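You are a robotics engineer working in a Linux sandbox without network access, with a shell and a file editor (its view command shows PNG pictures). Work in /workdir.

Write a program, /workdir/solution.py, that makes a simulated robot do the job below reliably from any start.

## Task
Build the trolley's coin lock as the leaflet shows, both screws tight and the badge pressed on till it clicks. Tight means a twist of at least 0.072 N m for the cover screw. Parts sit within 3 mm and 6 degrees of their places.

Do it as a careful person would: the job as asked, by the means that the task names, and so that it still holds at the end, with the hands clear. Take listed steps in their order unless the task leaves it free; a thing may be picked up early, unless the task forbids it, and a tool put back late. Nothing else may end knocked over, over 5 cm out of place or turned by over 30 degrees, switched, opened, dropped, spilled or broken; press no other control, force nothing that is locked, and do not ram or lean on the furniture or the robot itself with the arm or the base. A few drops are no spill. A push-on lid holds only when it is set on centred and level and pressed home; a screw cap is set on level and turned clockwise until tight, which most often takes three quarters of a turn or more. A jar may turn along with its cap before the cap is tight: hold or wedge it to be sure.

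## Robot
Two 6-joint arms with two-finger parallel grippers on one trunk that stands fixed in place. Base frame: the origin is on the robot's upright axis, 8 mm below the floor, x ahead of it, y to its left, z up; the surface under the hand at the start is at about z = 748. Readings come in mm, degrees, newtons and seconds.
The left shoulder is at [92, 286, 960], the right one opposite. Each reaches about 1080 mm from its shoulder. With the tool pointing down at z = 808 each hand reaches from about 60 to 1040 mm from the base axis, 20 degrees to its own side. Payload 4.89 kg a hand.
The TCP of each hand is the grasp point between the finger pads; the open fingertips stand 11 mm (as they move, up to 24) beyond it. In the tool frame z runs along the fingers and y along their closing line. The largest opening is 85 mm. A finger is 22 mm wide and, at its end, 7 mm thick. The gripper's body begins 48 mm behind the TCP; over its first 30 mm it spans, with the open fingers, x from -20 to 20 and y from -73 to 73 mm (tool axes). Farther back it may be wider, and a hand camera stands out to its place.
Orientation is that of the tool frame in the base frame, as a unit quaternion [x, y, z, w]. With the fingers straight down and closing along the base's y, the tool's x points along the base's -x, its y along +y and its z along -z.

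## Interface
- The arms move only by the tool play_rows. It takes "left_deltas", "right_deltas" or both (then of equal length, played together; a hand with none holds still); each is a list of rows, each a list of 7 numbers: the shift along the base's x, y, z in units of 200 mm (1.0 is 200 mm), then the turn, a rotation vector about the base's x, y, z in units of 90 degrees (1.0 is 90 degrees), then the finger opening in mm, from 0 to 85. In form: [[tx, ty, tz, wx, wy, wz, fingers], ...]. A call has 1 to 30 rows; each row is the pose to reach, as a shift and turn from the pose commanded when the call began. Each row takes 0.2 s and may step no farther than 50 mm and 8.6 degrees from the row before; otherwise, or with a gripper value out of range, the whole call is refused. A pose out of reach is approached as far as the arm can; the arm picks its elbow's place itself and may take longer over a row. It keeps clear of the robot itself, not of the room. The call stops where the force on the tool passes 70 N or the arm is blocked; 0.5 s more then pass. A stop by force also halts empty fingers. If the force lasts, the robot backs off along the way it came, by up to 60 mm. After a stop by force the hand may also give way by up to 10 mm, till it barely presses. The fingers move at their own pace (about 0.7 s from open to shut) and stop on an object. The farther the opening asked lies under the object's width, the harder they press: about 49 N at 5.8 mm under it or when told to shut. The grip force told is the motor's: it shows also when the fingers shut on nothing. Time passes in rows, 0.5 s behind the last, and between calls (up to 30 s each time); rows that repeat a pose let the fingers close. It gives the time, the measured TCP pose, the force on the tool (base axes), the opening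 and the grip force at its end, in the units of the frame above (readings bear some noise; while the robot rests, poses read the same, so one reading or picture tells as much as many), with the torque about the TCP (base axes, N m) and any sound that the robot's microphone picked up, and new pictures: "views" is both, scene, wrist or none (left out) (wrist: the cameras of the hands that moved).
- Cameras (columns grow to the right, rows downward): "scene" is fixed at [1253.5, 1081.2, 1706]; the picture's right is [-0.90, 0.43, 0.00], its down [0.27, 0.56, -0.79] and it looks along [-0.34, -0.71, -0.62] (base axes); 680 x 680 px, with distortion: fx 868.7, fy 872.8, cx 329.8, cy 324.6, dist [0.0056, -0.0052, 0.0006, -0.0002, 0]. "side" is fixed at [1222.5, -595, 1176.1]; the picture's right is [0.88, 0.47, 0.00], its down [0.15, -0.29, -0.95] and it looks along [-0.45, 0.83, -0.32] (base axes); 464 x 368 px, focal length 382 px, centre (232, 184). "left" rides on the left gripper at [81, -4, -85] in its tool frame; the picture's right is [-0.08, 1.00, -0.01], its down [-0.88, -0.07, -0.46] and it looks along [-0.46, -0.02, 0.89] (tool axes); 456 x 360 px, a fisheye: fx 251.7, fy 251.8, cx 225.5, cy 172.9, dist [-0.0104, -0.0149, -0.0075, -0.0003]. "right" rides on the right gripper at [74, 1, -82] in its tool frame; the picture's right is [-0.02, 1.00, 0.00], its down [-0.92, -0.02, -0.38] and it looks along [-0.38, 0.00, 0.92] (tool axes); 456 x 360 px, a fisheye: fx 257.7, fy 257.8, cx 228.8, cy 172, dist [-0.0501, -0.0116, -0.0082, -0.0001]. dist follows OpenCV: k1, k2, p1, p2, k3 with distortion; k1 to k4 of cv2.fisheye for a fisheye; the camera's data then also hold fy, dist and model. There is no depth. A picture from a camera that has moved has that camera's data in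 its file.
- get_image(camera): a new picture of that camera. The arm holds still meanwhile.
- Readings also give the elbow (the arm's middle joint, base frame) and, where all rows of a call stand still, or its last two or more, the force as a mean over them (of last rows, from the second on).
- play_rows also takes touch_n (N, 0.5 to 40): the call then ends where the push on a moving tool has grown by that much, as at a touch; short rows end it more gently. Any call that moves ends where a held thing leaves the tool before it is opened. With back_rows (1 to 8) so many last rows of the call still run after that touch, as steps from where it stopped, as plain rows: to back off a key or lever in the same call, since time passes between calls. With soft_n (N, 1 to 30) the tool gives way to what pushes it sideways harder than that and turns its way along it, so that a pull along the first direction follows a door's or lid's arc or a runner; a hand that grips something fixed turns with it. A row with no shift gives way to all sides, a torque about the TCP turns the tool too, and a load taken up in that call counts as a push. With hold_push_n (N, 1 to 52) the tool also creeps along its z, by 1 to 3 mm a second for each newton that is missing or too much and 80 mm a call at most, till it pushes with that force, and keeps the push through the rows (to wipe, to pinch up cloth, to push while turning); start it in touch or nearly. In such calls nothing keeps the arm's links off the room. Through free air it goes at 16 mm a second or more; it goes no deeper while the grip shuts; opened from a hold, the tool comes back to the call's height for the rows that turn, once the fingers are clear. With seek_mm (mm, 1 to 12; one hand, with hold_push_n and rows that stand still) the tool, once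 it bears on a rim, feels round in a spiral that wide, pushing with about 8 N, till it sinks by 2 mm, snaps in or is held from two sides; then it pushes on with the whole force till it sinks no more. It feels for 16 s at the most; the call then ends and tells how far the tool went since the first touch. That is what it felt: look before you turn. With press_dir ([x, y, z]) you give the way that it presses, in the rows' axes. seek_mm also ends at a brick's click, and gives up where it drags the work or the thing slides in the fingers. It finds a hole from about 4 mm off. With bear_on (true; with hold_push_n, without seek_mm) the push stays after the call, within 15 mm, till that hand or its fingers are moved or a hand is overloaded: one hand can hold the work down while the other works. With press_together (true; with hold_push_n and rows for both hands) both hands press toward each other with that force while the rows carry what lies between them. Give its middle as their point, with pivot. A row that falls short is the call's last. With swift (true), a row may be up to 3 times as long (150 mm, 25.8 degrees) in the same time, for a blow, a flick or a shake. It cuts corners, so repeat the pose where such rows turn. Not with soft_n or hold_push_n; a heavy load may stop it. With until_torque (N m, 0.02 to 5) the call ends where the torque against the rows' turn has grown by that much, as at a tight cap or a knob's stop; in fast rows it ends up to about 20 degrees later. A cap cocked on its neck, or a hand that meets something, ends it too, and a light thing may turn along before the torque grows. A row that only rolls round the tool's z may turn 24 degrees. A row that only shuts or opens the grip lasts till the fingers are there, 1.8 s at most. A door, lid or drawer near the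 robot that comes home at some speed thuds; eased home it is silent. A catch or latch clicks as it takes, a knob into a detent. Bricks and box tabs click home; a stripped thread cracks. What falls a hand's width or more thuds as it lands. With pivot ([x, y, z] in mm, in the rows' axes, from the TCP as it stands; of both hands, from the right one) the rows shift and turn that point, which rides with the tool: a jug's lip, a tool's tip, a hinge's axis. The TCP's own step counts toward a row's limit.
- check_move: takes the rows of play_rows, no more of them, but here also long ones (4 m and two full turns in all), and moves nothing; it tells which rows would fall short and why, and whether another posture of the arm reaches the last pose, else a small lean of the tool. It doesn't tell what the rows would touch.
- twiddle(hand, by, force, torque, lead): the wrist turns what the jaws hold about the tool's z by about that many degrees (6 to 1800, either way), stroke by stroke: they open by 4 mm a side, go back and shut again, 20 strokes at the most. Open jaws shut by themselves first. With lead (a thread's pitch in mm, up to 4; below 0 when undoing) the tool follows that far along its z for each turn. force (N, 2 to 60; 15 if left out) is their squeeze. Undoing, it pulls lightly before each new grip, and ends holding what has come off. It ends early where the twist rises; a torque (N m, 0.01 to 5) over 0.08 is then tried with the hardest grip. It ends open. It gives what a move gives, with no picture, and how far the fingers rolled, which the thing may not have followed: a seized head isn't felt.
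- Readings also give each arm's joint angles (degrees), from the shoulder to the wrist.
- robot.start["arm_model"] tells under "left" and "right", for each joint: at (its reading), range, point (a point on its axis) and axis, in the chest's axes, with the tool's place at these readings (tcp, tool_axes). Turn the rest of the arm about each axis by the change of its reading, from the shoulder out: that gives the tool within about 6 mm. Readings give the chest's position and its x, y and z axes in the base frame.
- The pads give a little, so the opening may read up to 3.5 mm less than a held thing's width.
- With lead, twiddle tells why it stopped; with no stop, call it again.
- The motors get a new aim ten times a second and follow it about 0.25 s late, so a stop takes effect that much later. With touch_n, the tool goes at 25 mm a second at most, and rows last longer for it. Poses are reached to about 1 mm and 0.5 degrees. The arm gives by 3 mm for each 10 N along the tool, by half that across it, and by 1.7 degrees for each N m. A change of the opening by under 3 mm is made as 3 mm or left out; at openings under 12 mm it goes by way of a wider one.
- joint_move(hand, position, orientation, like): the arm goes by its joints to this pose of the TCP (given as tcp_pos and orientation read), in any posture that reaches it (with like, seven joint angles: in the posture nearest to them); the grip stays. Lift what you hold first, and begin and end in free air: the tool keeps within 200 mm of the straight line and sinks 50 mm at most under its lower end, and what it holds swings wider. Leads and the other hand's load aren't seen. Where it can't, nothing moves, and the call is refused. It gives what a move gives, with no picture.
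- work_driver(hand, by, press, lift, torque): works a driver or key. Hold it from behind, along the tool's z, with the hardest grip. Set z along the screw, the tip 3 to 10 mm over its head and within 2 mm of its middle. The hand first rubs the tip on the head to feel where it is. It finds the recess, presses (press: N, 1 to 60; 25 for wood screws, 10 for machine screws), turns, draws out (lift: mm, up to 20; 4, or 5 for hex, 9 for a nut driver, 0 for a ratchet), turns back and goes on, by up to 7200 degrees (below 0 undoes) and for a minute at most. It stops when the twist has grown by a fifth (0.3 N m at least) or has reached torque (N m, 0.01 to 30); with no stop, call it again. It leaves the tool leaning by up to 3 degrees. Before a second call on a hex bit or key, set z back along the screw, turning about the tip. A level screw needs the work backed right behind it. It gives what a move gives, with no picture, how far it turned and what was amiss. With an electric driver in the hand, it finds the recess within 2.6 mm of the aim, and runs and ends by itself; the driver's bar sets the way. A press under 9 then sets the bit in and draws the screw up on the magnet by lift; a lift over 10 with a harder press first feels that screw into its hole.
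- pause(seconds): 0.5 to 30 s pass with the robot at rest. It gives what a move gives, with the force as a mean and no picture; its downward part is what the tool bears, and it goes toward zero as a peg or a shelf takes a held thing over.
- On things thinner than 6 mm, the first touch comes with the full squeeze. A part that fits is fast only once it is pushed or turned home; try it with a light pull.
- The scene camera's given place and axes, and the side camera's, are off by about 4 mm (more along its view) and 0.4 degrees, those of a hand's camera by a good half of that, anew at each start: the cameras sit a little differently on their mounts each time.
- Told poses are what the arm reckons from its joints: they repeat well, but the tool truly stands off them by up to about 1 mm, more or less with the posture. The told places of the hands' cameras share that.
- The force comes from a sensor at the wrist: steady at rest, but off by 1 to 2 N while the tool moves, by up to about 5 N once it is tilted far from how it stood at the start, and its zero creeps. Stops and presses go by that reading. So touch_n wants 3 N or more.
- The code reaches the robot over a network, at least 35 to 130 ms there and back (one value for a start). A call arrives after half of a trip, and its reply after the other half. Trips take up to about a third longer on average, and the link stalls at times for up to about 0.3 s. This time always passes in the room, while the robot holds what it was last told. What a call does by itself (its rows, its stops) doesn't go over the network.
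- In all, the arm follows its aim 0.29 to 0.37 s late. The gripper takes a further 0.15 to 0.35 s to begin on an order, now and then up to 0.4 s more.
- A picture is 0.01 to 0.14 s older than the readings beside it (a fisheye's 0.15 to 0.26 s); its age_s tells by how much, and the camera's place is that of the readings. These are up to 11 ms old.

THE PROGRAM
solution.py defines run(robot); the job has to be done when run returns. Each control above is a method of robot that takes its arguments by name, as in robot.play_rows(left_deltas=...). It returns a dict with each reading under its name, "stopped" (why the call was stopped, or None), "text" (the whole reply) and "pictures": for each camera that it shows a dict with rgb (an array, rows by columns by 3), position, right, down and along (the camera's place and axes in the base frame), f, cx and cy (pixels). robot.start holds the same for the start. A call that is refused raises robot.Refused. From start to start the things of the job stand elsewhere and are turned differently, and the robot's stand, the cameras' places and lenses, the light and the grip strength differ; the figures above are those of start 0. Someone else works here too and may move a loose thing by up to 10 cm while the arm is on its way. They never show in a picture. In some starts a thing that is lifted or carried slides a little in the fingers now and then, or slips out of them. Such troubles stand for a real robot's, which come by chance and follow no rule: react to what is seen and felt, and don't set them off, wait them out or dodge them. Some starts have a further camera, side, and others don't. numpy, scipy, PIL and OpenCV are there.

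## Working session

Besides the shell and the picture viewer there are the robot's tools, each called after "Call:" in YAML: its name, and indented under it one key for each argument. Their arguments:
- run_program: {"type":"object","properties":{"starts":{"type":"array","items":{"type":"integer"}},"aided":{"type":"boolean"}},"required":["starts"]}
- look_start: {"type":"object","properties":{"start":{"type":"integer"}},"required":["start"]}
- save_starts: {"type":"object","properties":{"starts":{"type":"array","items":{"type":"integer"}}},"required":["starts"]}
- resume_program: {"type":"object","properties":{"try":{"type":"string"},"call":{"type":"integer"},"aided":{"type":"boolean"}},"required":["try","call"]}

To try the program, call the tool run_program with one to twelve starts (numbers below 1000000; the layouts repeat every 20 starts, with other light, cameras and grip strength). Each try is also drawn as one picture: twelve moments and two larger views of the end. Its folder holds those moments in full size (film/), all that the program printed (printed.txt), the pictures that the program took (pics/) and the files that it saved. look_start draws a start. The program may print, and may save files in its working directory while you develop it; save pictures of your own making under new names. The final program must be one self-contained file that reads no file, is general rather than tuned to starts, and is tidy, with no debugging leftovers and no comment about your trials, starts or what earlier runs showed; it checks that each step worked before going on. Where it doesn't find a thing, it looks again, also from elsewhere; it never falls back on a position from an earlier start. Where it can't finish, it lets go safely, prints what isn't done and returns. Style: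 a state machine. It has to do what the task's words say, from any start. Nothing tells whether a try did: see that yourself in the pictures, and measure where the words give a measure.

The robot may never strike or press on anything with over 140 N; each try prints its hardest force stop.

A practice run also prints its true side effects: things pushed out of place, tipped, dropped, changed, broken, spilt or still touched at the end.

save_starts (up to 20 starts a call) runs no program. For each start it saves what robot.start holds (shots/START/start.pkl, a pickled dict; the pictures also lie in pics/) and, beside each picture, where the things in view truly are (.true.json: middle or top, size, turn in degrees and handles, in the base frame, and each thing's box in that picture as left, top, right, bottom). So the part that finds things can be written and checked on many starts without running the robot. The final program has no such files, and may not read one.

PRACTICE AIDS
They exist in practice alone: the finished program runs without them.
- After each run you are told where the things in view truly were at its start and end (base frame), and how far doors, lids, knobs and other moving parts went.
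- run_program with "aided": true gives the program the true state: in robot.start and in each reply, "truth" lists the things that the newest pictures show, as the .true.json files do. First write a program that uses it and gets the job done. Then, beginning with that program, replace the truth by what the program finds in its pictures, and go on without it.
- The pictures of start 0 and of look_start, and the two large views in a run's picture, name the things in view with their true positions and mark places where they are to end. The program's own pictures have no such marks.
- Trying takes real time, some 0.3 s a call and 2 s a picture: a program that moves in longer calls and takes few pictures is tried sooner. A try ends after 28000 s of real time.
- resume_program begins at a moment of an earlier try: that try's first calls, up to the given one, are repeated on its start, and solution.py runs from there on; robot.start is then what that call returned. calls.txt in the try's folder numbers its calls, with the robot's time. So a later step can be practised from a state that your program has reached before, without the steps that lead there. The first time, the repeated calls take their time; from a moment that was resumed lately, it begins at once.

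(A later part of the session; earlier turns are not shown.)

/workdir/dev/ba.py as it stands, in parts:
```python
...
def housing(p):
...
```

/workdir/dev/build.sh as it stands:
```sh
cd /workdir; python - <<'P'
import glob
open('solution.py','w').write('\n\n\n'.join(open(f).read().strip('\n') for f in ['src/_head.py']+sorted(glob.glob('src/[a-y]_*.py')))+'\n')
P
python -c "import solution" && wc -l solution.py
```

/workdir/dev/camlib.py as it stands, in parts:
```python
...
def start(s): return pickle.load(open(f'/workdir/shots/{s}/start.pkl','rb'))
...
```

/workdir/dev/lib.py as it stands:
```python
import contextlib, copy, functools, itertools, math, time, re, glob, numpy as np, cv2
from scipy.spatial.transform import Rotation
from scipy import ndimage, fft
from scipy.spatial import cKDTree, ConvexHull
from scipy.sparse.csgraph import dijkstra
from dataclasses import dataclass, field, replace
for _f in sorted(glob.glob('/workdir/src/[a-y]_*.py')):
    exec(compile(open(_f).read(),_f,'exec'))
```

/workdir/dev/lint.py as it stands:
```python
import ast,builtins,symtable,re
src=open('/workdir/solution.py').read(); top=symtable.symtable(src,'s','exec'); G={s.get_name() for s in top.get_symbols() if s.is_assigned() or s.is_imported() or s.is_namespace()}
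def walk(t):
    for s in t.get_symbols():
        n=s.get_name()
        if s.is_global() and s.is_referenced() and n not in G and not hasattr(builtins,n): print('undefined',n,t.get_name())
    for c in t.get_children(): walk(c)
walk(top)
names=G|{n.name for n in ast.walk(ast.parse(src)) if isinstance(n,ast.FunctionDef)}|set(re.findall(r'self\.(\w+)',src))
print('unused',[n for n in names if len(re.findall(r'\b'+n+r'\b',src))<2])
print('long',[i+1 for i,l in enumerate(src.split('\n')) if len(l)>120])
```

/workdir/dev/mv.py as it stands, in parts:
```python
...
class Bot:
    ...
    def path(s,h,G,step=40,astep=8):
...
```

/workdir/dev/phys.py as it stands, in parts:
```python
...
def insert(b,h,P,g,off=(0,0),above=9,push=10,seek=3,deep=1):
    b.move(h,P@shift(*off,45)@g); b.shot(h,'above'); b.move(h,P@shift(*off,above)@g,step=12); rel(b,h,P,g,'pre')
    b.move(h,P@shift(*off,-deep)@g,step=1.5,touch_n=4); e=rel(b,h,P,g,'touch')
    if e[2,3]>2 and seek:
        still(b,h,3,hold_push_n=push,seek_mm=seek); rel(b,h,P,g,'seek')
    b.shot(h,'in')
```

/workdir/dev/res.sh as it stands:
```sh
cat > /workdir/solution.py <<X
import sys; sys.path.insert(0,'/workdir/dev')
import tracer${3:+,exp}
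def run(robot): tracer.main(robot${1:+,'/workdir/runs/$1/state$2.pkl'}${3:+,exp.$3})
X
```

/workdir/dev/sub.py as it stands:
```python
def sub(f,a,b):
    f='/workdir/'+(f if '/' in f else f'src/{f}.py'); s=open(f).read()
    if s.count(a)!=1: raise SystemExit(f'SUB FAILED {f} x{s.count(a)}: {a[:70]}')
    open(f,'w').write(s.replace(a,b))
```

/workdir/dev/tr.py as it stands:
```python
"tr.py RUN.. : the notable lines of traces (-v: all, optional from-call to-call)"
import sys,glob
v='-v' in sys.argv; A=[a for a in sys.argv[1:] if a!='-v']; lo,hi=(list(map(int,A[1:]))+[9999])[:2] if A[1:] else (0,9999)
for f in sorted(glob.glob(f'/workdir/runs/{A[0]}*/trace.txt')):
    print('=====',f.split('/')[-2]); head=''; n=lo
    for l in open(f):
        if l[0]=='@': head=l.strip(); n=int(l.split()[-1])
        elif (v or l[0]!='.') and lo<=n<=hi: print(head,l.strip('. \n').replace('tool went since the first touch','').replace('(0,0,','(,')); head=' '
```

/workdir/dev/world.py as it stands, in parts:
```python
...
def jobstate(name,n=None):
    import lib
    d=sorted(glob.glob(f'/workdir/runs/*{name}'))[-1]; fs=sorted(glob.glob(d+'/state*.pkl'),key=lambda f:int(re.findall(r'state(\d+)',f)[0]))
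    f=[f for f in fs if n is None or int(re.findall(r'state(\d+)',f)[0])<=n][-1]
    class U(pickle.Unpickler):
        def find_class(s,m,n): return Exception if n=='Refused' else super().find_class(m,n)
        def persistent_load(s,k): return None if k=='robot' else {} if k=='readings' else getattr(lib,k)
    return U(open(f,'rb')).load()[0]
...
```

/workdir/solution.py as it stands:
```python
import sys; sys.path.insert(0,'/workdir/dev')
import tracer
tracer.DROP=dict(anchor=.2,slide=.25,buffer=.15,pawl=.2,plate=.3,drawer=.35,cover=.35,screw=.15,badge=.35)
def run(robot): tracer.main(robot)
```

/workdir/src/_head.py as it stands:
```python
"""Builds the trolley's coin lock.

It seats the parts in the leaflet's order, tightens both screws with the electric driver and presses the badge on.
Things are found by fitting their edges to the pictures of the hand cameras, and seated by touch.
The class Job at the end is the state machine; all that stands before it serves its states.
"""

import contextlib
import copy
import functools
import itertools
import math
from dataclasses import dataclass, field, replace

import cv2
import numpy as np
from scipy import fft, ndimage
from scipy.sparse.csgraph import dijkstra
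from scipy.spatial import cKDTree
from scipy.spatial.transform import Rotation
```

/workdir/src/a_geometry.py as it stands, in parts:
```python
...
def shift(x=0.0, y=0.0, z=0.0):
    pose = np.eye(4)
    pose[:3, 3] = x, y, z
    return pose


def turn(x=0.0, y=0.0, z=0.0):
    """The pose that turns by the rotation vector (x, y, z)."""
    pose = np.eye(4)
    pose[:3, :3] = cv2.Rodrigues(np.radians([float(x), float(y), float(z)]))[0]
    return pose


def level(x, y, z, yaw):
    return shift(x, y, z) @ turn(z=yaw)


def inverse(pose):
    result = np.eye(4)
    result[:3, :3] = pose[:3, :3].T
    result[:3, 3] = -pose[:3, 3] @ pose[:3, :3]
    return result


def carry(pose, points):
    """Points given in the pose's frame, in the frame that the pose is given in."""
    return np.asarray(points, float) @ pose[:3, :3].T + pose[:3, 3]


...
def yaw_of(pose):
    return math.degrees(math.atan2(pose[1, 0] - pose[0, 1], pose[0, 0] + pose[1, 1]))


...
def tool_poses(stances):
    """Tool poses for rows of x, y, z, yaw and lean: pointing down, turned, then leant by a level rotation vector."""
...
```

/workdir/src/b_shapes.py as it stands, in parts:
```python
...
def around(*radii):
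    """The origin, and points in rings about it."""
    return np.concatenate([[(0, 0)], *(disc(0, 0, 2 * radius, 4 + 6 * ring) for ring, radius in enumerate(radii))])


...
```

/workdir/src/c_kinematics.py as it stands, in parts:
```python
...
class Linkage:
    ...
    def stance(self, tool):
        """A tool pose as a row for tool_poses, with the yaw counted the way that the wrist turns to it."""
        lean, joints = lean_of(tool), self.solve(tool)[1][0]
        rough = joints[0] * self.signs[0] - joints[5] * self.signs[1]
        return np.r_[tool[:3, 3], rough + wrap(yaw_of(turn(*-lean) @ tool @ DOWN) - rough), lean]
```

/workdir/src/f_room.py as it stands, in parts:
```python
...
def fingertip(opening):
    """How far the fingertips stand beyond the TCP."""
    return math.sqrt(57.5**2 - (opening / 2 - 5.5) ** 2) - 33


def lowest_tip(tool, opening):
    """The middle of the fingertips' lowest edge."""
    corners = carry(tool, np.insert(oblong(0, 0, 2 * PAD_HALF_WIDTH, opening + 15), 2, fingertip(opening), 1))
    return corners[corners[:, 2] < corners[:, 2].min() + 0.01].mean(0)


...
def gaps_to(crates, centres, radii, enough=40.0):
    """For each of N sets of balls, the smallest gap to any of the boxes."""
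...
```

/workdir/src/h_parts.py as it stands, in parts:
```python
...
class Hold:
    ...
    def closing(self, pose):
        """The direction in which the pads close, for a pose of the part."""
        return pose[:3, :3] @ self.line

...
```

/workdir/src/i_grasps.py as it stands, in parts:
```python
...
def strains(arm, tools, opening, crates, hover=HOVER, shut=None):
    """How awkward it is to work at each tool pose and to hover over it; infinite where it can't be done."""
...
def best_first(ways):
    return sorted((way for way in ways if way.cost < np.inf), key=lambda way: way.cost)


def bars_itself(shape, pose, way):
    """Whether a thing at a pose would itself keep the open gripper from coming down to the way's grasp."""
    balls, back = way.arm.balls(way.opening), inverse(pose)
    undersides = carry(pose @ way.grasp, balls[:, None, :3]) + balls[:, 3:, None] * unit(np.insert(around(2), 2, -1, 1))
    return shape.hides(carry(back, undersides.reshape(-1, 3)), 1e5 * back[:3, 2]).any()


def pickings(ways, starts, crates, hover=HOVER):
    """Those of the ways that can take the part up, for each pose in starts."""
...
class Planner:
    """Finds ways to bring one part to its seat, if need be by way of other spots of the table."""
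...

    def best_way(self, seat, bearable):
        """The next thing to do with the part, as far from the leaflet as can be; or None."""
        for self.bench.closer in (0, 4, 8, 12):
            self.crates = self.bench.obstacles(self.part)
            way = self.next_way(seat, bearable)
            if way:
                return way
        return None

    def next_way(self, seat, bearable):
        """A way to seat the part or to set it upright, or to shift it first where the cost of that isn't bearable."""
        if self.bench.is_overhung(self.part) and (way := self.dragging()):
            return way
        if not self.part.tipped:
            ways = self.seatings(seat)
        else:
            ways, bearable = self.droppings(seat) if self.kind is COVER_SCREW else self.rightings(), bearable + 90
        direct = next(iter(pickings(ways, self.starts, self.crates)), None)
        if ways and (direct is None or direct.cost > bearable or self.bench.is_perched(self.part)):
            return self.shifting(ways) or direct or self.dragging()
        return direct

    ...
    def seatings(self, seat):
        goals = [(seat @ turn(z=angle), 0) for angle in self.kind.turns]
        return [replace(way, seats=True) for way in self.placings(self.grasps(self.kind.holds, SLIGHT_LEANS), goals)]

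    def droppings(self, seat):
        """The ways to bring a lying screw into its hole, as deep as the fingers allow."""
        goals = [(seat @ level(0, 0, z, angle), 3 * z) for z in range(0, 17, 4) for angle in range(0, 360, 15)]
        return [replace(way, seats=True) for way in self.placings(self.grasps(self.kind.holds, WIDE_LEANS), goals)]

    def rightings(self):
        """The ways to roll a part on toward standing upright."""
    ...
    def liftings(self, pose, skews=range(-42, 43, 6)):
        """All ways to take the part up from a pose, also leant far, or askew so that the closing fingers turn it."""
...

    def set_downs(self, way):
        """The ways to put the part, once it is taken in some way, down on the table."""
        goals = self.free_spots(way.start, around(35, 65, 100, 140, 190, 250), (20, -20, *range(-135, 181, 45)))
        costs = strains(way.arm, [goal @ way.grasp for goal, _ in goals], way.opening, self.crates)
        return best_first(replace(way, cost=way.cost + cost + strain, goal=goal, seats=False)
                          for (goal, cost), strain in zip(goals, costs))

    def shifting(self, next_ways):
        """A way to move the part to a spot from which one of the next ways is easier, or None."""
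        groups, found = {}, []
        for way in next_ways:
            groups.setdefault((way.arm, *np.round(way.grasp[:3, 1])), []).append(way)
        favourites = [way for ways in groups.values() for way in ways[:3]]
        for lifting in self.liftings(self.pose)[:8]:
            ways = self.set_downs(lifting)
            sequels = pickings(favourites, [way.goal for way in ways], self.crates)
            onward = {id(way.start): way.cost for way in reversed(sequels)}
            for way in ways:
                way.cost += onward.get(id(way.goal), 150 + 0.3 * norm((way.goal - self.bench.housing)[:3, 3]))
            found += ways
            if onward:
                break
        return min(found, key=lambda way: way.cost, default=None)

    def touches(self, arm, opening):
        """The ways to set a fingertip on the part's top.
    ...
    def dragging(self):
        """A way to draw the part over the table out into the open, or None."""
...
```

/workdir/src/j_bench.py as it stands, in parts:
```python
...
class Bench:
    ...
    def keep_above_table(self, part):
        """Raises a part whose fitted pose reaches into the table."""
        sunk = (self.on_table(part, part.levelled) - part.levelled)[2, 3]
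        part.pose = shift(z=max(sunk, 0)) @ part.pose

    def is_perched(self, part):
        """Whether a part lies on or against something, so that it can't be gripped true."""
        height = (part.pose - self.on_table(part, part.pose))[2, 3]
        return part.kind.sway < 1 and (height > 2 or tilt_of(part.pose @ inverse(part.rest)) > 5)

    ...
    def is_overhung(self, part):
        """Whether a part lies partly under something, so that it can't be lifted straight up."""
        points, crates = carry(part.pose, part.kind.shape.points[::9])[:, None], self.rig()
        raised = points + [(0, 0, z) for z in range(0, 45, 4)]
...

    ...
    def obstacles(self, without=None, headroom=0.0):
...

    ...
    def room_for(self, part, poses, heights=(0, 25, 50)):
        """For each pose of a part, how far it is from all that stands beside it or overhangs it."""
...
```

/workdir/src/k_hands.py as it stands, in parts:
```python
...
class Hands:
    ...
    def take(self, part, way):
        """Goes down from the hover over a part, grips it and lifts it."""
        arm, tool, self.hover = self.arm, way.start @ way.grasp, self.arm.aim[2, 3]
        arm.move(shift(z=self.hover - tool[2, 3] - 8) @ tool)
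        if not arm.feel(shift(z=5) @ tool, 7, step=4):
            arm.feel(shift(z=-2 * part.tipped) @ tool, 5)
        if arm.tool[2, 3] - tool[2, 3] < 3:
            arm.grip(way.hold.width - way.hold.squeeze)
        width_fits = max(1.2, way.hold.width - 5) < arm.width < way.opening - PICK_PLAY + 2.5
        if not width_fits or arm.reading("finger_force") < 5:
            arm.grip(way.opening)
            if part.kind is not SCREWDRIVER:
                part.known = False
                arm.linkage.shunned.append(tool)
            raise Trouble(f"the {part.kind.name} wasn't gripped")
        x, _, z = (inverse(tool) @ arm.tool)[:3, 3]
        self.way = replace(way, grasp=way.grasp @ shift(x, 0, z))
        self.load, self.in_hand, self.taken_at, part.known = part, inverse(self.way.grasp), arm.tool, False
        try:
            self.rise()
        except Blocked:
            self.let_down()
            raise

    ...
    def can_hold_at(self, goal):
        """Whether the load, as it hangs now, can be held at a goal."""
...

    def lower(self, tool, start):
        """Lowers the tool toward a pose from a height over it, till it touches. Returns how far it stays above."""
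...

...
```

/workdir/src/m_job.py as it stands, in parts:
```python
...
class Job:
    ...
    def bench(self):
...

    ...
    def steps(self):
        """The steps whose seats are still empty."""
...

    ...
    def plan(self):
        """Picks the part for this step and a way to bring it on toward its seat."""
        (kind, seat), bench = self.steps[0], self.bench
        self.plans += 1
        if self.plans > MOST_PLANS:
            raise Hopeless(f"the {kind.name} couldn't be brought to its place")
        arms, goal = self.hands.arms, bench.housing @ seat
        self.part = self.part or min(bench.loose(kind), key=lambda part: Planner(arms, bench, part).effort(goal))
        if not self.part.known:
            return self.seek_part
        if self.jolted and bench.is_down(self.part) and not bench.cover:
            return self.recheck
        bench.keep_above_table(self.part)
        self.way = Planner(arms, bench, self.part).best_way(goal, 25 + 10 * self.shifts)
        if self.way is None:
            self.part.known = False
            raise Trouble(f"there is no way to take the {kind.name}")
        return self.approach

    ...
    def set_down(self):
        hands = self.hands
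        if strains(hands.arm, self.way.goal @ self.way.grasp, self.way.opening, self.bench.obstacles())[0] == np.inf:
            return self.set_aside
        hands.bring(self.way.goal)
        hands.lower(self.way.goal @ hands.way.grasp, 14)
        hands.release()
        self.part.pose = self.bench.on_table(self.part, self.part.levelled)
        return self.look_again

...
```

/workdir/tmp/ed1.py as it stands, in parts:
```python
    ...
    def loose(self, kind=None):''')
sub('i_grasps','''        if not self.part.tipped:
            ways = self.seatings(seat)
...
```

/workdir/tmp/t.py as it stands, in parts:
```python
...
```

```bash
cd /workdir && cp -r src tmp/src_v8 && cat dev/sub.py && python - <<'E'
import sys; sys.path.insert(0,'dev')
from sub import sub
sub('i_grasps','''        for self.bench.closer in (0, 4, 8, 12):
            self.crates = self.bench.obstacles(self.part)
            way = self.next_way(seat, bearable)
            if way:
                return way
        return None
''','''        for cramped, self.bench.closer in itertools.product((False, True), (0, 4, 8, 12)):
            self.crates = self.bench.obstacles(self.part)
            way = self.shifting(self.pinchings(), []) if cramped else self.next_way(seat, shifts)
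            if way:
                return way
        return None
''')
sub('i_grasps','''    def best_way(self, seat, bearable):
        """The next thing to do with the part, as far from the leaflet as can be; or None."""''','''    def best_way(self, seat, shifts):
        """The next thing to do with the part after so many shifts, as far from the leaflet as can be; or None."""''')
sub('i_grasps','''    def next_way(self, seat, bearable):''','''    def next_way(self, seat, shifts):''')
sub('i_grasps','''            ways = self.seatings(seat)
        else:
            ways, bearable = self.droppings(seat) if self.kind is COVER_SCREW else self.rightings(), bearable + 90
        direct = next(iter(pickings(ways, self.starts, self.crates)), None)
        if ways and (direct is None or direct.cost > bearable or self.bench.is_perched(self.part)):
            return self.shifting(ways) or direct or self.dragging()
''','''            ways, bearable = self.seatings(seat), 25
        else:
            ways, bearable = self.droppings(seat) if self.kind is COVER_SCREW else self.rightings(), 115
        direct = next(iter(pickings(ways, self.starts, self.crates)), None)
        perched = shifts % 3 < 2 and self.bench.is_perched(self.part)
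        if ways and (direct is None or direct.cost > bearable + 10 * shifts or perched):
            return self.shifting(self.liftings(self.pose), ways) or direct or self.dragging()
''')
sub('i_grasps','''    def shifting(self, next_ways):
        """A way to move the part to a spot from which one of the next ways is easier, or None."""''','''    def shifting(self, liftings, next_ways):
        """A way to lift the part to a spot from which one of the next ways is easier, or None."""''')
sub('i_grasps','for lifting in self.liftings(self.pose)[:8]:','for lifting in liftings[:8]:')
sub('i_grasps','''    def set_downs(self, way):''','''    def pinchings(self):
        """The ways to take a part out of a tight corner, with just the tips or edges of the pads, hardly opened."""
        found = []
        for hold in self.kind.holds + self.kind.other_holds:
            pose = min((self.part.pose @ turn(z=angle) for angle in self.kind.turns),
                       key=lambda turned: abs(hold.closing(turned)[2]))
            (x, y, slope), opening = hold.closing(pose), max(hold.width + RELEASE_PLAY, LEAST_OPENING)
            frame, ways = inverse(pose) @ level(*carry(pose, hold.point), math.degrees(math.atan2(-x, y))), []
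            for flip, lean, aside, depth in itertools.product((0, 180), WIDE_LEANS[1::2], range(-9, 10, 3), (0, 2, 4)):
                grasp = frame @ turn(z=flip) @ turn(y=lean) @ DOWN @ shift(aside, 0, depth - fingertip(hold.width))
                ways += [Way(abs(lean) + 2 * abs(aside) + 60 / (1 + depth), arm, hold, grasp, opening)
                         for arm in self.arms]
            starts = [shift(off * x, off * y) @ pose for off in (0, -1.5, 1.5) if abs(slope) < 0.35]
            found += [way for way in pickings(ways, starts, self.crates) if not bars_itself(self.kind.shape, pose, way)]
        return best_first(found)

    def set_downs(self, way):''')
sub('m_job','best_way(goal, 25 + 10 * self.shifts)','best_way(goal, self.shifts)')
sub('m_job','''        hands.lower(self.way.goal @ hands.way.grasp, 14)
''','''        grasp = inverse(hands.in_hand) if hands.can_hold_at(self.way.goal) else hands.way.grasp
        hands.lower(self.way.goal @ grasp, 14)
''')
sub('k_hands','''        width_fits = max(1.2, way.hold.width - 5) < arm.width < way.opening - PICK_PLAY + 2.5''','''        width_fits = max(1.2, way.hold.width - 5) < arm.width < max(way.hold.width, way.opening - PICK_PLAY) + 2.5''')
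E
cat > tmp/t1.py <<'E'
import sys,time; sys.path.insert(0,'/workdir/dev')
from world import *
for r in sys.argv[1:]:
  d=glob.glob(f'runs/047_start{r}')[0]
  ns=[int(m) for m in re.findall(r'@plan \w+ (\d+)\n  TROUBLE there is no way',open(d+'/trace.txt').read())]
  for n in ns[:3]:
    j=jobstate('047_start'+r,n); B=j.bench; p=j.part; p.known=True
    for a in j.hands.arms: a.linkage.shunned.clear()
    B.keep_above_table(p); t=time.time()
    w=Planner(j.hands.arms,B,p).best_way(B.housing@j.steps[0][1],0)
    print(r,n,carry(inverse(B.housing),p.middle).round(),(inverse(B.housing)@p.pose)[:3,2].round(2),round(yaw_of(inverse(B.housing)@p.pose)),w and (round(w.cost),w.arm.hand,w.hold.point,w.opening,w.drags,w.arm.linkage.stance(w.start@w.grasp).round(),carry(inverse(w.grasp),w.hold.point).round()),B.closer,round(time.time()-t))
E
python tmp/t1.py 187 189 191 193
```

```text
def sub(f,a,b):
    f='/workdir/'+(f if '/' in f else f'src/{f}.py'); s=open(f).read()
    if s.count(a)!=1: raise SystemExit(f'SUB FAILED {f} x{s.count(a)}: {a[:70]}')
    open(f,'w').write(s.replace(a,b))
187 138 [ -8. -14.   3.] [-0.3  -0.95 -0.05] 71 (258, 'left', (0, 0, 13.5), 13.0, False, array([760., -64., 817.,  68., -22.,   9.]), array([-9., -0., 22.])) 0 11
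187 150 [ -8. -14.   7.] [0.16 0.62 0.77] -86 None 12 10
187 162 [ -8. -14.   8.] [0.16 0.61 0.78] 28 None 12 9
189 105 [-41.  19.   3.] [-1.    0.02 -0.08] -5 (256, 'right', (0, 0, 8), 21.0, False, array([744.,  45., 836.,  89.,  24.,  -0.]), array([ 9., -0., 22.])) 0 9
189 129 [-41.  19.   4.] [-1.    0.02  0.02] -2 (237, 'left', (0, 0, 8), 21.0, False, array([743.,  48., 835., -91.,  12.,  -0.]), array([-6.,  0., 22.])) 0 9
189 153 [-41.  19.   3.] [ 1.   -0.02  0.04] -178 (258, 'right', (0, 0, 8), 21.0, False, array([743.,  45., 836., -91.,  24.,  -0.]), array([-9.,  0., 22.])) 0 9
191 522 [ 18.  67. -56.] [-0.28 -0.96  0.08] 74 None 12 43
191 546 [ 18.  66. -56.] [-0.28 -0.96  0.08] 74 None 12 43
191 570 [ 18.  67. -56.] [-0.28 -0.96  0.09] 73 None 12 40
193 200 [-29.  16.   3.] [-0.07 -0.04  1.  ] -28 None 12 21
193 224 [-29.  16.   4.] [-0.07 -0.05  1.  ] -28 None 12 21
193 260 [-29.  16.   4.] [-0.06 -0.06  1.  ] -28 None 12 22
```

```bash
cd /workdir && python - <<'E'
import sys; sys.path.insert(0,'dev')
from sub import sub
sub('i_grasps','points[:, 2].max() - 2.5]','points[:, 2].max() - 4.5]')
E
python tmp/t1.py 191 | head -1; cat tmp/rd.py; cat tmp/two.sh
```

```text
191 522 [ 18.  67. -56.] [-0.28 -0.96  0.08] 74 None 12 39
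import sys,os; sys.path.insert(0,'/workdir/dev')
from cache import *
def case(i):
    rng=np.random.default_rng(i); B,arms=getbench(40+i%20); k=int(rng.integers(12))
    for kind,seat in STEPS[:k]: p=B.loose(kind)[0]; p.pose,p.seat=B.housing@seat,seat
    kind,seat=STEPS[k]; p=B.loose(kind)[0]; rests=[r for r in kind.rests[kind is COVER_SCREW:] if not 30<tilt_of(r)<70]; rest=rests[rng.integers(len(rests))]; p.known=True
    while True:
        u=rng.random()**2; at=p.middle*u+B.housing[:3,3]*(1-u); xy=at[:2]+rng.normal(0,50,2)
        T=level(*xy,B.table,rng.uniform(0,360))@shift(*-carry(rest,kind.shape.middle)[:2])@rest
        if gaps_to(B.things(p),carry(T,kind.shape.points)[None],0)[0]>0.5: break
    p.pose=T; return B,arms,p,seat
if __name__=='__main__':
  ids=eval(os.environ.get('IDS','range(60)')); n=[]; T0=time.time()
  for i in list(ids)[int(sys.argv[1])::2]:
    B,arms,p,seat=case(i); t=time.time(); at=carry(inverse(B.housing),p.middle)[:2].round().astype(int); ti=tilt_of(p.pose)
    c=chain(B,arms,p,seat,8); n.append(len(c))
    if c[-1] is None or len(c)>4 or os.environ.get('V'): print(i,p.kind.name.split()[-1],at,f't{ti:.0f}',','.join(('d' if w.drags else '')+desc(w) if w else 'NONE' for w in c),f'{time.time()-t:.0f}s',flush=True)
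  print(np.bincount(n),time.time()-T0)
export OMP_NUM_THREADS=1 OPENBLAS_NUM_THREADS=1; cd /workdir; python3 -u ${1:-tmp/t.py} 0 > tmp/o1 2>&1 & python3 -u ${1:-tmp/t.py} 1 > tmp/o2 2>&1; wait; cat tmp/o1 tmp/o2
```

```bash
cd /workdir && grep -n "def chain" -A14 dev/cache.py; cat > tmp/t2.py <<'E'
import sys,time; sys.path.insert(0,'/workdir/dev')
from world import *
j=jobstate('047_start191',522); B=j.bench; p=j.part; p.known=True; B.keep_above_table(p)
P=Planner(j.hands.arms,B,p); print(B.is_overhung(p))
for a in j.hands.arms:
    t=P.touches(a,0); print(a.hand,len(t),[(round(w.cost),a.linkage.stance(w.start@w.grasp).round()) for w in t[:2]])
for pull in around(12,30,55)[1:]:
    w=pull@B.housing[:2,:2].T
    path=np.array([shift(*w*k)@P.pose for k in np.linspace(0,1,6)])
    g=B.room_for(p,path,[0])
    if g.min()>-3: print(pull.round(),g.round(1))
E
python tmp/t2.py
```

```text
35:def chain(B,arms,part,seat,most=5):
36-    "plans until seated; returns list of ways (None at the end if stuck)"
37-    out=[]
38-    for k in range(most):
39-        w=Planner(arms,B,part).best_way(B.housing@seat,25+10*k); out.append(w)
40-        if w is None: break
41-        part.pose=w.goal if w.seats else B.on_table(part,upright(w.goal) if 30<tilt_of(w.goal)<70 else w.goal)
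42-        if w.seats: break
43-    else: out.append(None)
44-    return out
True
left 0 []
right 0 []
[12.  0.] [-1.2 -1.2 -1.2 -1.2 -1.2 -1.2]
[ 0. 12.] [-1.2 -2.5 -2.5 -2.5 -2.5 -2.6]
[-12.   0.] [-1.2 -1.2 -1.3 -1.3 -1.3 -1.3]
[ -0. -12.] [-1.2  1.1  3.5  5.9  6.9  6.9]
[30.  0.] [-1.2 -1.2 -1.2 -1.2  2.   8. ]
[24. 18.] [-1.2 -2.5 -2.5 -2.5 -2.5 -1.9]
[ 9. 29.] [-1.2 -2.5 -2.5 -2.5 -2.5 -2.5]
[-30.   0.] [-1.2 -1.3 -1.3 -1.3 -1.3 -1.3]
[-24. -18.] [-1.2  2.2  5.8  6.9  6.9  6.9]
[ -9. -29.] [-1.2  4.4  6.9  6.9  5.8  3.4]
[  9. -29.] [-1.2  4.4  7.7  8.4  6.1  4.2]
[ 24. -18.] [-1.2  2.2  5.8  9.3 12.8 16.6]
[55.  0.] [-1.2 -1.2 -0.  11.  21.  17.5]
[51. 21.] [-1.2 -2.5 -1.8  4.7 12.4 19. ]
[39. 39.] [-1.2 -2.5 -2.5 -2.4 -0.2  7.3]
[21. 51.] [-1.2 -2.5 -2.5 -2.5 -2.5 -2.5]
[-55.   0.] [-1.2 -1.3 -1.3 -1.3 -1.2 -1.2]
[-51. -21.] [-1.2  2.9  6.9  7.  11.4 14.3]
[-39. -39.] [-1.2  6.5  6.9  5.4  2.9  3.1]
[-21. -51.] [-1.2  6.9  6.9  2.9  2.9  2.9]
[ -0. -55.] [-1.2  6.9  6.5  2.9  2.9  2.9]
[ 21. -51.] [-1.2  7.8  8.4  4.5  6.8 10.4]
[ 39. -39.] [-1.2  6.5 14.3 13.8 20.  27.7]
[ 51. -21.] [-1.2  2.9  7.1 14.3 24.5 35.1]
```

```bash
cd /workdir && sed -i 's/B.housing@seat,25+10\*k)/B.housing@seat,k)/' dev/cache.py && python - <<'E'
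import sys; sys.path.insert(0,'dev')
from sub import sub
sub('i_grasps','itertools.product(range(0, 360, 20), range(-60, 61, 10)):','itertools.product(range(0, 360, 20), (-2, 2, *range(-60, 61, 10))):')
E
python tmp/t2.py | head -3; cat > tmp/t3.py <<'E'
import sys,time; sys.path.insert(0,'/workdir/dev')
from world import *
j=jobstate('047_start191',522); B=j.bench; p=j.part; p.known=True; B.keep_above_table(p); B.closer=0
P=Planner(j.hands.arms,B,p); rng=np.random.default_rng(0); H=B.housing
for a in j.hands.arms:
  st=np.c_[np.zeros((20000,3)),rng.uniform(-180,180,20000),rng.uniform(-50,50,(20000,2))]; T=tool_poses(st); zs=rng.uniform(3,30,20000)
  T=np.array([shift(*carry(P.pose,(0,0,z))+[0,0,2.5]-lowest_tip(t,0))@t for t,z in zip(T,zs)])
  c=np.concatenate([strains(a,T[i:i+2000],0,P.crates,5) for i in range(0,20000,2000)])
  ok=np.flatnonzero(c<np.inf); print(a.hand,len(ok)); 
  for i in ok[:10]: print(st[i,3:].round(),round(zs[i]))
E
python tmp/t3.py
```

```text
True
left 0 []
right 0 []
left 0
right 0
```

```bash
cd /workdir && python - <<'E'
import sys; sys.path.insert(0,'dev')
from sub import sub
sub('i_grasps','itertools.product(range(0, 360, 20), (-2, 2, *range(-60, 61, 10))):','itertools.product(range(0, 360, 20), range(-60, 61, 10)):')
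sub('d_vsearch','''                if gaps_to(self.crates, carry(pose, shape.core)[None], 0)[0] > 0:''','''                if (gaps_to(self.crates, carry(pose, shape.core)[:, None], 0) > 0).mean() > 0.6:''')
E
cat tmp/sk.py; cat dev/seeks.py
```

```text
import sys; sys.path.insert(0,'/workdir/dev')
from seeks import *
pats=[['027','028_start75','029','035','036'],['037']][int(sys.argv[1])]
for k,(name,j,p,V,t) in enumerate(seeks(pats)):
    B=j.bench
    if not t or p.kind is LOCK_COVER and k%3: continue
    out=[]; t0=time.time()
    for i in range(0,min(len(V),6),3):
        vs=V[i:i+3]; spot=np.mean([v.eye+d*(B.table-v.eye[2])/d[2] for v in vs for d in [v.pose[:3,2]]],0)
        r=B.rummage(p,vs,spot)
        ok=lambda T: norm(carry(T,p.kind.shape.middle)-t['centre'])<4
        far=lambda T: norm(carry(T,p.kind.shape.middle)-t['centre'])>14
        out.append((max([m for T,m in r if ok(T)],default=0),max([m for T,m in r if far(T)],default=0)))
    if max(a for a,b in out)<.6 or max(b for a,b in out)>.36:
        print(name,p.kind.name.split()[-1],'at',carry(inverse(B.housing),t['centre']).round(),'t',t.get('tilt'),*[f'{a:.2f}/{b:.2f}' for a,b in out])
print(k,'episodes')
"seek episodes of traced runs: (name, job, part, list of view triples, truth)"
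import sys; sys.path.insert(0,'/workdir/dev')
from world import *
import lib
def seeks(pats):
    for d in sorted(sum((glob.glob(f'/workdir/runs/{p}*') for p in pats),[])):
        tx=open(d+'/trace.txt').read(); ns=[int(n) for n in re.findall(r'@seek_part \w+ (\d+)',tx)]
        if not ns: continue
        L=pickle.load(open(d+'/log.pkl','rb')); name=d.split('/')[-1]; done=set()
        for n in ns:
            j=jobstate(name,n); B=j.bench; p=j.part
            if p is None: continue
            if not hasattr(B,'cartons'): B.cartons=[]
            C={a.hand:a.correction for a in j.hands.arms}; i=next((i for i,l in enumerate(L) if l['call']>n),None); V=[]
            while i is not None and len(V)<12 and i<len(L) and L[i]['tag'].startswith('seek_part'):
                v=viewof(L[i],C[L[i]['cam']]); v.idx=i; v.key=L[i]['cam']; v.truth=L[i]['read'].get('truth',[]); V.append(v); i+=1
            c=[t for v in V for t in v.truth if t['name']==p.kind.name and not any(q is not p and q.kind is p.kind and norm(q.middle-t['centre'])<6 for q in B.parts)]
            key=(len(j.steps),tuple(np.round(np.array(c[0]['centre'])/6)) if c else None)
            if key in done or not V: continue
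            done.add(key); p.known=False; yield f'{name[:3]}_{name[9:]}@{n}',j,p,V,(c[0] if c else None)
```

```bash
cd /workdir && sed -i "s/^pats=.*/pats=[['035','036','047'],['037','038','044']][int(sys.argv[1])]/; s/if max(a for a,b in out)<.6 or max(b for a,b in out)>.36:/if max(a for a,b in out)<.5 or max(b for a,b in out)>.42:/" tmp/sk.py && timeout 570 sh tmp/two.sh tmp/sk.py
```

```text
(no output)
```

```bash
cd /workdir && sleep 120; cat tmp/o1 tmp/o2; pgrep -f sk.py
```

```text
036_113@145 buffer at [101. 128. -39.] t 90 0.47/0.45
036_114@176 buffer at [  4.  -4. -56.] t 90 0.00/0.05 0.00/0.22
036_115@289 buffer at [-78.  61. -56.] t 90 0.41/0.03 0.00/0.09
036_115@555 plate at [-74. -48. -55.] t 0 0.45/0.29
047_187@112 buffer at [ -7. -14.   8.] t 134 0.00/0.03 0.00/0.14
047_190@267 plate at [250.  57. -56.] t 0 0.00/0.55 0.00/0.24
047_191@119 slide at [-104.  -36.  -54.] t 90 0.78/0.48 0.69/0.32
047_196@449 buffer at [ 27. 124. -56.] t 90 0.64/0.51 0.70/0.05
047_196@479 buffer at [-111.   69.  -56.] t 90 0.64/0.03 0.67/0.43
64 episodes
037_117@189 slide at [  59. -119.  -53.] t 72 0.66/0.43 0.67/0.43
037_118@134 pawl at [ -40. -143.  -55.] t 90 0.46/0.04 0.69/0.43
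037_119@333 plate at [ 39. -69. -52.] t 6 0.65/0.47 0.89/0.18
037_119@710 screw at [  8. -18.  21.] t 1 0.48/0.25 0.30/0.29
037_119@875 screw at [ 10. -16.  20.] t 1 0.00/0.26 0.00/0.13
037_132@246 pawl at [-37. -69. -55.] t 0 0.61/0.43 0.75/0.30
```

```bash
cd /workdir && ls runs/047_start185/state67.pkl runs/047_start189/state93.pkl runs/047_start195/state235.pkl runs/047_start187/state112.pkl; sh dev/res.sh 047_start185 67
```

```text
runs/047_start185/state67.pkl
runs/047_start187/state112.pkl
runs/047_start189/state93.pkl
runs/047_start195/state235.pkl
```

Call:
resume_program:
  try: "047_start185"
  call: 67
  aided: true

```text
start 185: the program ran to its end; ended at 1175 s after 413 calls; force stops 0; side effects: none; picture: runs/048_start185/film.png
truly, at the start (base frame, mm): coin drawer middle [871.0, -27.0, 752.0], turned 51.0 degrees; locking slide middle [662.0, -147.0, 752.0], turned -112.0 degrees; chain anchor middle [827.0, 471.0, 752.0], turned -156.0 degrees; pawl buffer middle [834.0, 369.0, 756.0], turned 99.0 degrees; pawl middle [796.0, -17.0, 750.0], turned 56.0 degrees; pawl buffer middle [827.0, 414.0, 756.0], turned 99.0 degrees; pawl middle [850.0, 59.0, 750.0], turned -71.0 degrees; guide plate middle [912.0, -224.0, 750.0], turned 79.0 degrees; lock cover middle [718.0, 354.0, 759.0], turned 102.0 degrees; cover screw middle [848.0, 281.0, 765.0], turned 99.0 degrees; cover screw middle [841.0, 325.0, 765.0], turned 99.0 degrees; coin badge middle [771.0, -88.0, 750.0], turned -174.0 degrees; electric cross screwdriver middle [668.0, 461.0, 904.0], turned 99.0 degrees; way bar (green end pushed in: it drives in; red: o middle [672.0, 462.0, 853.0], slid to 5.0 (shut -5.0, open 5.0); cross screwdriver middle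 [652.0, 545.0, 846.0], turned 99.0 degrees; electric cross screwdriver shaft middle [667.0, 461.0, 800.0], turned to 0.0 degrees (shut 0.0, open 360.0)
truly, at the end (base frame, mm): coin drawer middle [801.0, 161.0, 807.0], turned 98.0 degrees; locking slide middle [745.0, 152.0, 807.0], turned 99.0 degrees; chain anchor middle [702.0, 145.0, 807.0], turned 100.0 degrees; pawl middle [742.0, 164.0, 810.0], turned 100.0 degrees; pawl middle [746.0, 139.0, 810.0], turned 99.0 degrees; guide plate middle [744.0, 153.0, 820.0], turned 99.0 degrees; lock cover middle [757.0, 154.0, 819.0], turned 99.0 degrees; cover screw middle [771.0, 177.0, 817.0], turned -32.0 degrees; cover screw middle [778.0, 137.0, 817.0], turned -27.0 degrees; coin badge middle [732.0, 150.0, 835.0], turned 99.0 degrees; electric cross screwdriver middle [668.0, 461.0, 904.0], turned 99.0 degrees; cross screwdriver middle [652.0, 545.0, 846.0], turned 99.0 degrees; way bar (green end pushed in: it drives in; red: o middle [673.0, 462.0, 853.0], slid to 5.0 (shut -5.0, open 5.0); stock carton middle [623.0, -366.0, 802.0], turned 146.0 degrees; electric cross screwdriver shaft middle [667.0, 461.0, 800.0], turned to -3903.6 degrees (shut 0.0, open 360.0); stock carton middle [442.0, 604.0, 783.0], turned 76.0 degrees
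truly, parts that move: way bar (green end pushed in: it drives in; red: o slides from -5 (shut) to 5 (open) mm: 5 at the start, 5 to 5 on the way, 5 at the end; electric cross screwdriver shaft turns from 0 (shut) to 360 (open) degrees: 0 at the start, -3903.6 to 0 on the way, -3903.6 at the end
```

```bash
cd /workdir && python dev/tr.py 048_start185 | cut -c1-130 | head -24; sh dev/res.sh 047_start189 93
```

```text
===== 048_start185
@seek_part anchor 67 rummage [0, 1, 2] 0.64@[691 196 751]/8 0.33@[693 196 752]/90 0.23@[679 194 763]/90 true(-0.5,0.6,0.4)y-0t13
  rummage [3, 4, 5] 0.59@[691 197 751]/12 0.24@[693 196 752]/92 0.09@[669 192 753]/88 true(-0.5,0.4,0.4)y-1t13
  rummage [6, 7, 8] 0.59@[691 197 750]/9 0.35@[693 197 752]/90 0.24@[679 194 763]/91 true(-0.3,0.4,1.2)y-1t13
  rummage [9, 10, 11] 0.55@[692 197 751]/11 0.25@[693 196 752]/90 0.12@[680 193 763]/92 true(-0.7,0.4,0.4)y-1t13
@approach anchor 95 take left cost 98 [679 195 774 156  -2  -5] (0, 0, 9) w 20.6/16 F 34.8 closer 0
@set_down anchor 106 #16 load 0.10  (,-0.8)(-0.3,7.9,5.0) true(3.3,-5.8,-2.0)y32t14
@look_again anchor 114 #17 confirm chain anchor 0.23 GONE (-22.6,-1.1,0)(,-171.3)
@seek_part anchor 116 rummage [18, 19, 20] 0.61@[877 193 750]/9 0.32@[879 193 752]/90 0.17@[870 184 763]/88 true(-1.1,-0.2,0.6)y1t
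  rummage [21, 22, 23] 0.59@[877 193 751]/11 0.26@[879 194 753]/90 0.12@[869 183 763]/86 true(-1.0,-0.3,0.4)y1t13
  rummage [24, 25, 26] 0.49@[877 193 750]/10 0.28@[879 194 752]/89 0.13@[870 184 763]/89 true(-1.0,-0.3,0.8)y1t13
  rummage [27, 28, 29] 0.60@[877 193 750]/11 0.29@[879 194 753]/90 0.13@[869 183 763]/86 true(-1.1,-0.4,0.9)y0t13
@set_down anchor 150 #32 load 0.76 CH (0.2,0.2,0.9)(0,-10.1,-0.7) true(1.2,-0.3,0.2)y-0t13
@seat cover 359 lower (0.3,0,9.4) F (0.3,0.7,-1.0)
  lower (0.6,0,9.2) F (-0.2,-0.3,0.4)
@approach screw 380 #85 confirm cover screw 0.54  (-0.8,-1.1,0)
@approach screw 399 #90 confirm cover screw 0.51  (-0.4,-2.2,0.1)(-2.3,-0.2,0)
@finish  476 END calls 480 pics 105 t 1175 real 950
```

Call:
resume_program:
  try: "047_start189"
  call: 93
  aided: true

```text
start 189: the program ran to its end; ended at 1122 s after 395 calls; force stops 0; side effects: none; picture: runs/049_start189/film.png
truly, at the start (base frame, mm): coin drawer middle [910.0, -215.0, 756.0], turned 78.0 degrees; locking slide middle [824.0, -133.0, 756.0], turned -54.0 degrees; chain anchor middle [836.0, -327.0, 756.0], turned 83.0 degrees; pawl buffer middle [891.0, 228.0, 759.0], turned 90.0 degrees; pawl middle [887.0, -279.0, 753.0], turned -62.0 degrees; pawl buffer middle [891.0, 273.0, 759.0], turned 90.0 degrees; pawl middle [705.0, -168.0, 753.0], turned 83.0 degrees; guide plate middle [975.0, 346.0, 753.0], turned 117.0 degrees; lock cover middle [744.0, 206.0, 762.0], turned 82.0 degrees; cover screw middle [892.0, 138.0, 768.0], turned 90.0 degrees; cover screw middle [892.0, 183.0, 768.0], turned 90.0 degrees; coin badge middle [793.0, -265.0, 754.0], turned -157.0 degrees; leaflet middle [539.0, 43.0, 887.0], turned 90.0 degrees; electric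 cross screwdriver middle [741.0, 345.0, 907.0], turned 90.0 degrees; way bar (green end pushed in: it drives in; red: o middle [746.0, 345.0, 857.0], slid to 5.0 (shut -5.0, open 5.0); electric cross screwdriver shaft middle [741.0, 345.0, 803.0], turned to 0.0 degrees (shut 0.0, open 360.0)
truly, at the end (base frame, mm): coin drawer middle [826.0, 28.0, 811.0], turned 90.0 degrees; locking slide middle [771.0, 28.0, 811.0], turned -90.0 degrees; chain anchor middle [727.0, 27.0, 811.0], turned 90.0 degrees; pawl middle [769.0, 40.0, 813.0], turned 91.0 degrees; pawl middle [769.0, 15.0, 813.0], turned 90.0 degrees; guide plate middle [768.0, 27.0, 824.0], turned 90.0 degrees; lock cover middle [783.0, 27.0, 822.0], turned 90.0 degrees; cover screw middle [800.0, 48.0, 820.0], turned -12.0 degrees; cover screw middle [800.0, 8.0, 820.0], turned -45.0 degrees; coin badge middle [757.0, 27.0, 838.0], turned 91.0 degrees; stock carton middle [560.0, -481.0, 807.0], turned 135.0 degrees; electric cross screwdriver middle [742.0, 344.0, 907.0], turned 91.0 degrees; cross screwdriver middle [738.0, 430.0, 849.0], turned 90.0 degrees; stock carton middle [550.0, 525.0, 785.0], turned 62.0 degrees; way bar (green end pushed in: it drives in; red: o middle [746.0, 344.0, 857.0], slid to 5.0 (shut -5.0, open 5.0); electric cross screwdriver shaft middle [741.0, 344.0, 803.0], turned to -3922.1 degrees (shut 0.0, open 360.0)
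truly, parts that move: way bar (green end pushed in: it drives in; red: o slides from -5 (shut) to 5 (open) mm: 5 at the start, 5 to 5 on the way, 5 at the end; electric cross screwdriver shaft turns from 0 (shut) to 360 (open) degrees: 0 at the start, -3922.1 to 0 on the way, -3922.1 at the end
Trouble: the pawl buffer wasn't gripped
Trouble: the cover screw didn't go in
```

```bash
cd /workdir && python dev/tr.py 049_start189 | grep -v rummage | cut -c1-130 | head -40; sh dev/res.sh 047_start195 235
```

```text
===== 049_start189
@approach buffer 105 take right cost 256 [744  45 836  89  24   0] (0, 0, 8) w 16.0/16 F 36.3 closer 0
@set_down buffer 116 #8 load 0.68 CH (0,-0.1,-0.1)(6.8,6.2,0.3) true(-0.3,-0.4,0.4)y74t90
@approach buffer 128 #13 confirm pawl buffer 0.50  (0.1,0,0)(0.2,-1.7,0.1)
  take left cost 0 [705 -46 783  29   0   0] (0, 0, 13.5) w 0.0/8 F 0.2 closer 0
  TROUBLE the pawl buffer wasn't gripped
@approach buffer 156 take right cost 95 [ 710  -41  774 -134    0    0] (0, 0, 13.5) w 8.1/8 F 53.6 closer 0
@seat pawl 248 lower (0.2,0,8.6) F (-0.8,-1.3,1.5)
@seat screw 375 #73 load 0.57 CH (0.1,-0.2,0)(0.6,-8.0,0) true(-0.7,-0.4,-0.8)y-15t1
  lower (-0.9,0,24.9) F (0.7,-0.7,2.0)
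  lower (0.3,0.2,24.8) F (0.9,-1.0,2.0)
  lower (0.8,0.4,24.8) F (0.9,-0.8,1.0)
  lower (0.5,0.9,24.7) F (0.7,-1.0,1.9)
  lower (0.5,0.9,24.8) F (0.6,-0.8,1.3)
  lower (0.7,0.9,25.0) F (0.7,-0.8,1.4)
  lower (0.1,0.6,24.6) F (0.8,-0.5,1.6)
  TROUBLE the cover screw didn't go in
@seat screw 399 lower (-0.3,0.4,24.8) F (0.4,-0.5,1.7)
  lower (0.5,0.3,24.9) F (0.6,-0.6,1.7)
  lower (0.2,-0.1,24.7) F (0.6,-1.0,0.7)
@drive badge 437 SLID 442 (-1.2,-1.0,4.2) tilt 0 0
@finish  484 END calls 488 pics 88 t 1122 real 926
```

Call:
resume_program:
  try: "047_start195"
  call: 235
  aided: true

```text
start 195: the program ran to its end; ended at 1537 s after 442 calls; force stops 0; side effects: none; picture: runs/050_start195/film.png
truly, at the start (base frame, mm): coin drawer middle [872.0, -172.0, 754.0], turned 66.0 degrees; locking slide middle [846.0, -369.0, 754.0], turned 68.0 degrees; chain anchor middle [807.0, 119.0, 754.0], turned 180.0 degrees; pawl buffer middle [903.0, 109.0, 758.0], turned 82.0 degrees; pawl middle [935.0, -288.0, 752.0], turned 39.0 degrees; pawl buffer middle [909.0, 154.0, 758.0], turned 82.0 degrees; pawl middle [782.0, -262.0, 752.0], turned 84.0 degrees; guide plate middle [700.0, -359.0, 752.0], turned 80.0 degrees; lock cover middle [684.0, 135.0, 761.0], turned 68.0 degrees; cover screw middle [891.0, 20.0, 766.0], turned 82.0 degrees; cover screw middle [897.0, 64.0, 766.0], turned 82.0 degrees; coin badge middle [718.0, -255.0, 752.0], turned -43.0 degrees; electric cross screwdriver middle [771.0, 245.0, 906.0], turned 82.0 degrees; way bar (green end pushed in: it drives in; red: o middle [776.0, 245.0, 855.0], slid to 5.0 (shut -5.0, open 5.0); leaflet middle [550.0, -166.0, 890.0], turned 80.0 degrees; cross screwdriver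 middle [780.0, 330.0, 848.0], turned 82.0 degrees
truly, at the end (base frame, mm): coin drawer middle [810.0, -81.0, 809.0], turned 82.0 degrees; locking slide middle [756.0, -73.0, 809.0], turned 82.0 degrees; chain anchor middle [712.0, -67.0, 809.0], turned 82.0 degrees; pawl buffer middle [741.0, -92.0, 810.0], turned 22.0 degrees; pawl middle [752.0, -85.0, 812.0], turned 82.0 degrees; pawl buffer middle [747.0, -50.0, 810.0], turned 66.0 degrees; pawl middle [755.0, -60.0, 812.0], turned 82.0 degrees; guide plate middle [754.0, -73.0, 822.0], turned 82.0 degrees; lock cover middle [768.0, -75.0, 821.0], turned 82.0 degrees; cover screw middle [782.0, -97.0, 819.0], turned -19.0 degrees; cover screw middle [787.0, -57.0, 819.0], turned -135.0 degrees; coin badge middle [742.0, -72.0, 837.0], turned 82.0 degrees; stock carton middle [421.0, -520.0, 799.0], turned 82.0 degrees; stock carton middle [602.0, 458.0, 786.0], turned 86.0 degrees; electric cross screwdriver middle [768.0, 246.0, 906.0], turned 82.0 degrees; leaflet middle [550.0, -166.0, 890.0], turned 80.0 degrees
truly, parts that move: way bar (green end pushed in: it drives in; red: o slides from -5 (shut) to 5 (open) mm: 5 at the start, 5 to 5 on the way, 5 at the end; electric cross screwdriver shaft turns from 0 (shut) to 360 (open) degrees: 0 at the start, -4005.7 to 0 on the way, -4005.7 at the end
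```

```bash
cd /workdir; python dev/tr.py 050_start195 | grep -v "^  rummage" | cut -c1-130 | head -14; IDS="range(100,150)" timeout 575 sh tmp/two.sh tmp/rd.py; cat tmp/o1 tmp/o2 | sort -u
```

```text
===== 050_start195
@seek_part buffer 235 rummage [0, 1, 2] 0.13@[672 -99 755]/1 0.12@[673 -92 755]/1 0.03@[ 814 -118  812]/88 true(0.4,2.6,-4.4)y36t9
@approach buffer 264 drag right 103 0 [ 679 -112  777  120   43   25] (12.5,0.2)
@look_again buffer 275 #16 confirm pawl buffer 0.21 GONE (0,-0.9,1.0)(5.2,0.2,0)
@seek_part buffer 277 rummage [17, 18, 19] 0.61@[675 -96 751]/90 0.11@[670 -92 751]/90 0.07@[674 -99 755]/2 true(-0.8,2.0,0.4)y0t9
@approach buffer 313 drag right -10 0 [ 678 -107  779  -80   39    7] (0.7,-85.0)
@look_again buffer 325 #37 confirm pawl buffer 0.00 GONE (0,-2.5,0)
@seek_part buffer 327 rummage [38, 39, 40] 0.49@[676 -98 751]/90 0.26@[ 677 -100  755]/3 0.23@[677 -99 755]/1 true(-0.6,0.6,0)y-1t
@approach buffer 358 drag right -23 0 [ 677 -105  781  100   39    7] (14.1,-52.2)
@look_again buffer 370 #55 confirm pawl buffer 0.09 GONE (0,-1.0,-2.1)(-3.2,0.1,0)
@seek_part buffer 372 rummage [56, 57, 58] 0.54@[ 684 -140  751]/90 0.12@[ 685 -138  755]/1 0.07@[ 685 -143  755]/2 true(0.4,2.2,0
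@approach buffer 396 take right cost 111 [ 684 -140  772  182    0    0] (0, 0, 8) w 16.7/16 F 31.8 closer 0
@set_down buffer 406 #70 load 0.64 CH (0,0.1,-0.2)(13.6,1.0,-0.1) true(0.4,-1.0,-0.1)y-13t90
@approach buffer 414 take right cost 64 [ 758 -325  774   62   37  -20] (0, 0, 13.5) w 7.6/8 F 31.4 closer 0
102 pawl [ 1 25] t0 NONE 87s
107 slide [ 2 31] t90 NONE 54s
109 plate [107 333] t152 L297/6>6,L249/12>12,L263/0>0,R139/48>46,R0/0>0 13s
110 drawer [ 95 -35] t180 R74/0>0,R58/48>42,R98/6>6,R79/42>48,R19/6>6,R0/0>0 13s
111 pawl [  3 -23] t0 NONE 94s
114 slide [ 44 -19] t180 dR-3/60>60,L129/0>0,R98/48>42,L97/0>0,R81/48>42,L0/0>0 18s
117 slide [-71  61] t180 R218/6>6,R121/0>0,R94/48>42,R81/48>42,R0/0>0 11s
120 buffer [ -5 -35] t90 NONE 49s
121 buffer [ 11 -34] t90 NONE 45s
122 screw [17 55] t85 NONE 48s
124 screw [20 31] t85 NONE 59s
125 pawl [  5 -45] t90 NONE 93s
129 plate [ 60 119] t152 dL-28/0>0,L285/0>0,L247/0>0,R132/48>46,R1/0>0 22s
132 screw [68  7] t85 NONE 49s
134 screw [45  3] t85 NONE 57s
144 buffer [-14  35] t90 NONE 48s
145 plate [-103  -48] t152 L246/0>0,L232/0>0,L232/0>0,R144/48>46,L4/3>3 10s
[0 5 3 9 4 4] 481.1046164035797
```

```bash
cd /workdir && pkill -f rd.py; sh dev/build.sh && python dev/lint.py; awk 'length>120' solution.py | wc -l; cp solution.py tmp/solution_v9.py; grep -n "open(\|pickle\|truth\|import " solution.py; free -m | head -2
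```

```text
2291 solution.py
unused []
long []
0
8:import contextlib
9:import copy
10:import functools
11:import itertools
12:import math
13:from dataclasses import dataclass, field, replace
15:import cv2
16:import numpy as np
17:from scipy import fft, ndimage
18:from scipy.sparse.csgraph import dijkstra
19:from scipy.spatial import cKDTree
20:from scipy.spatial.transform import Rotation
               total        used        free      shared  buff/cache   available
Mem:            3984         421        3420          13         404        3563
```

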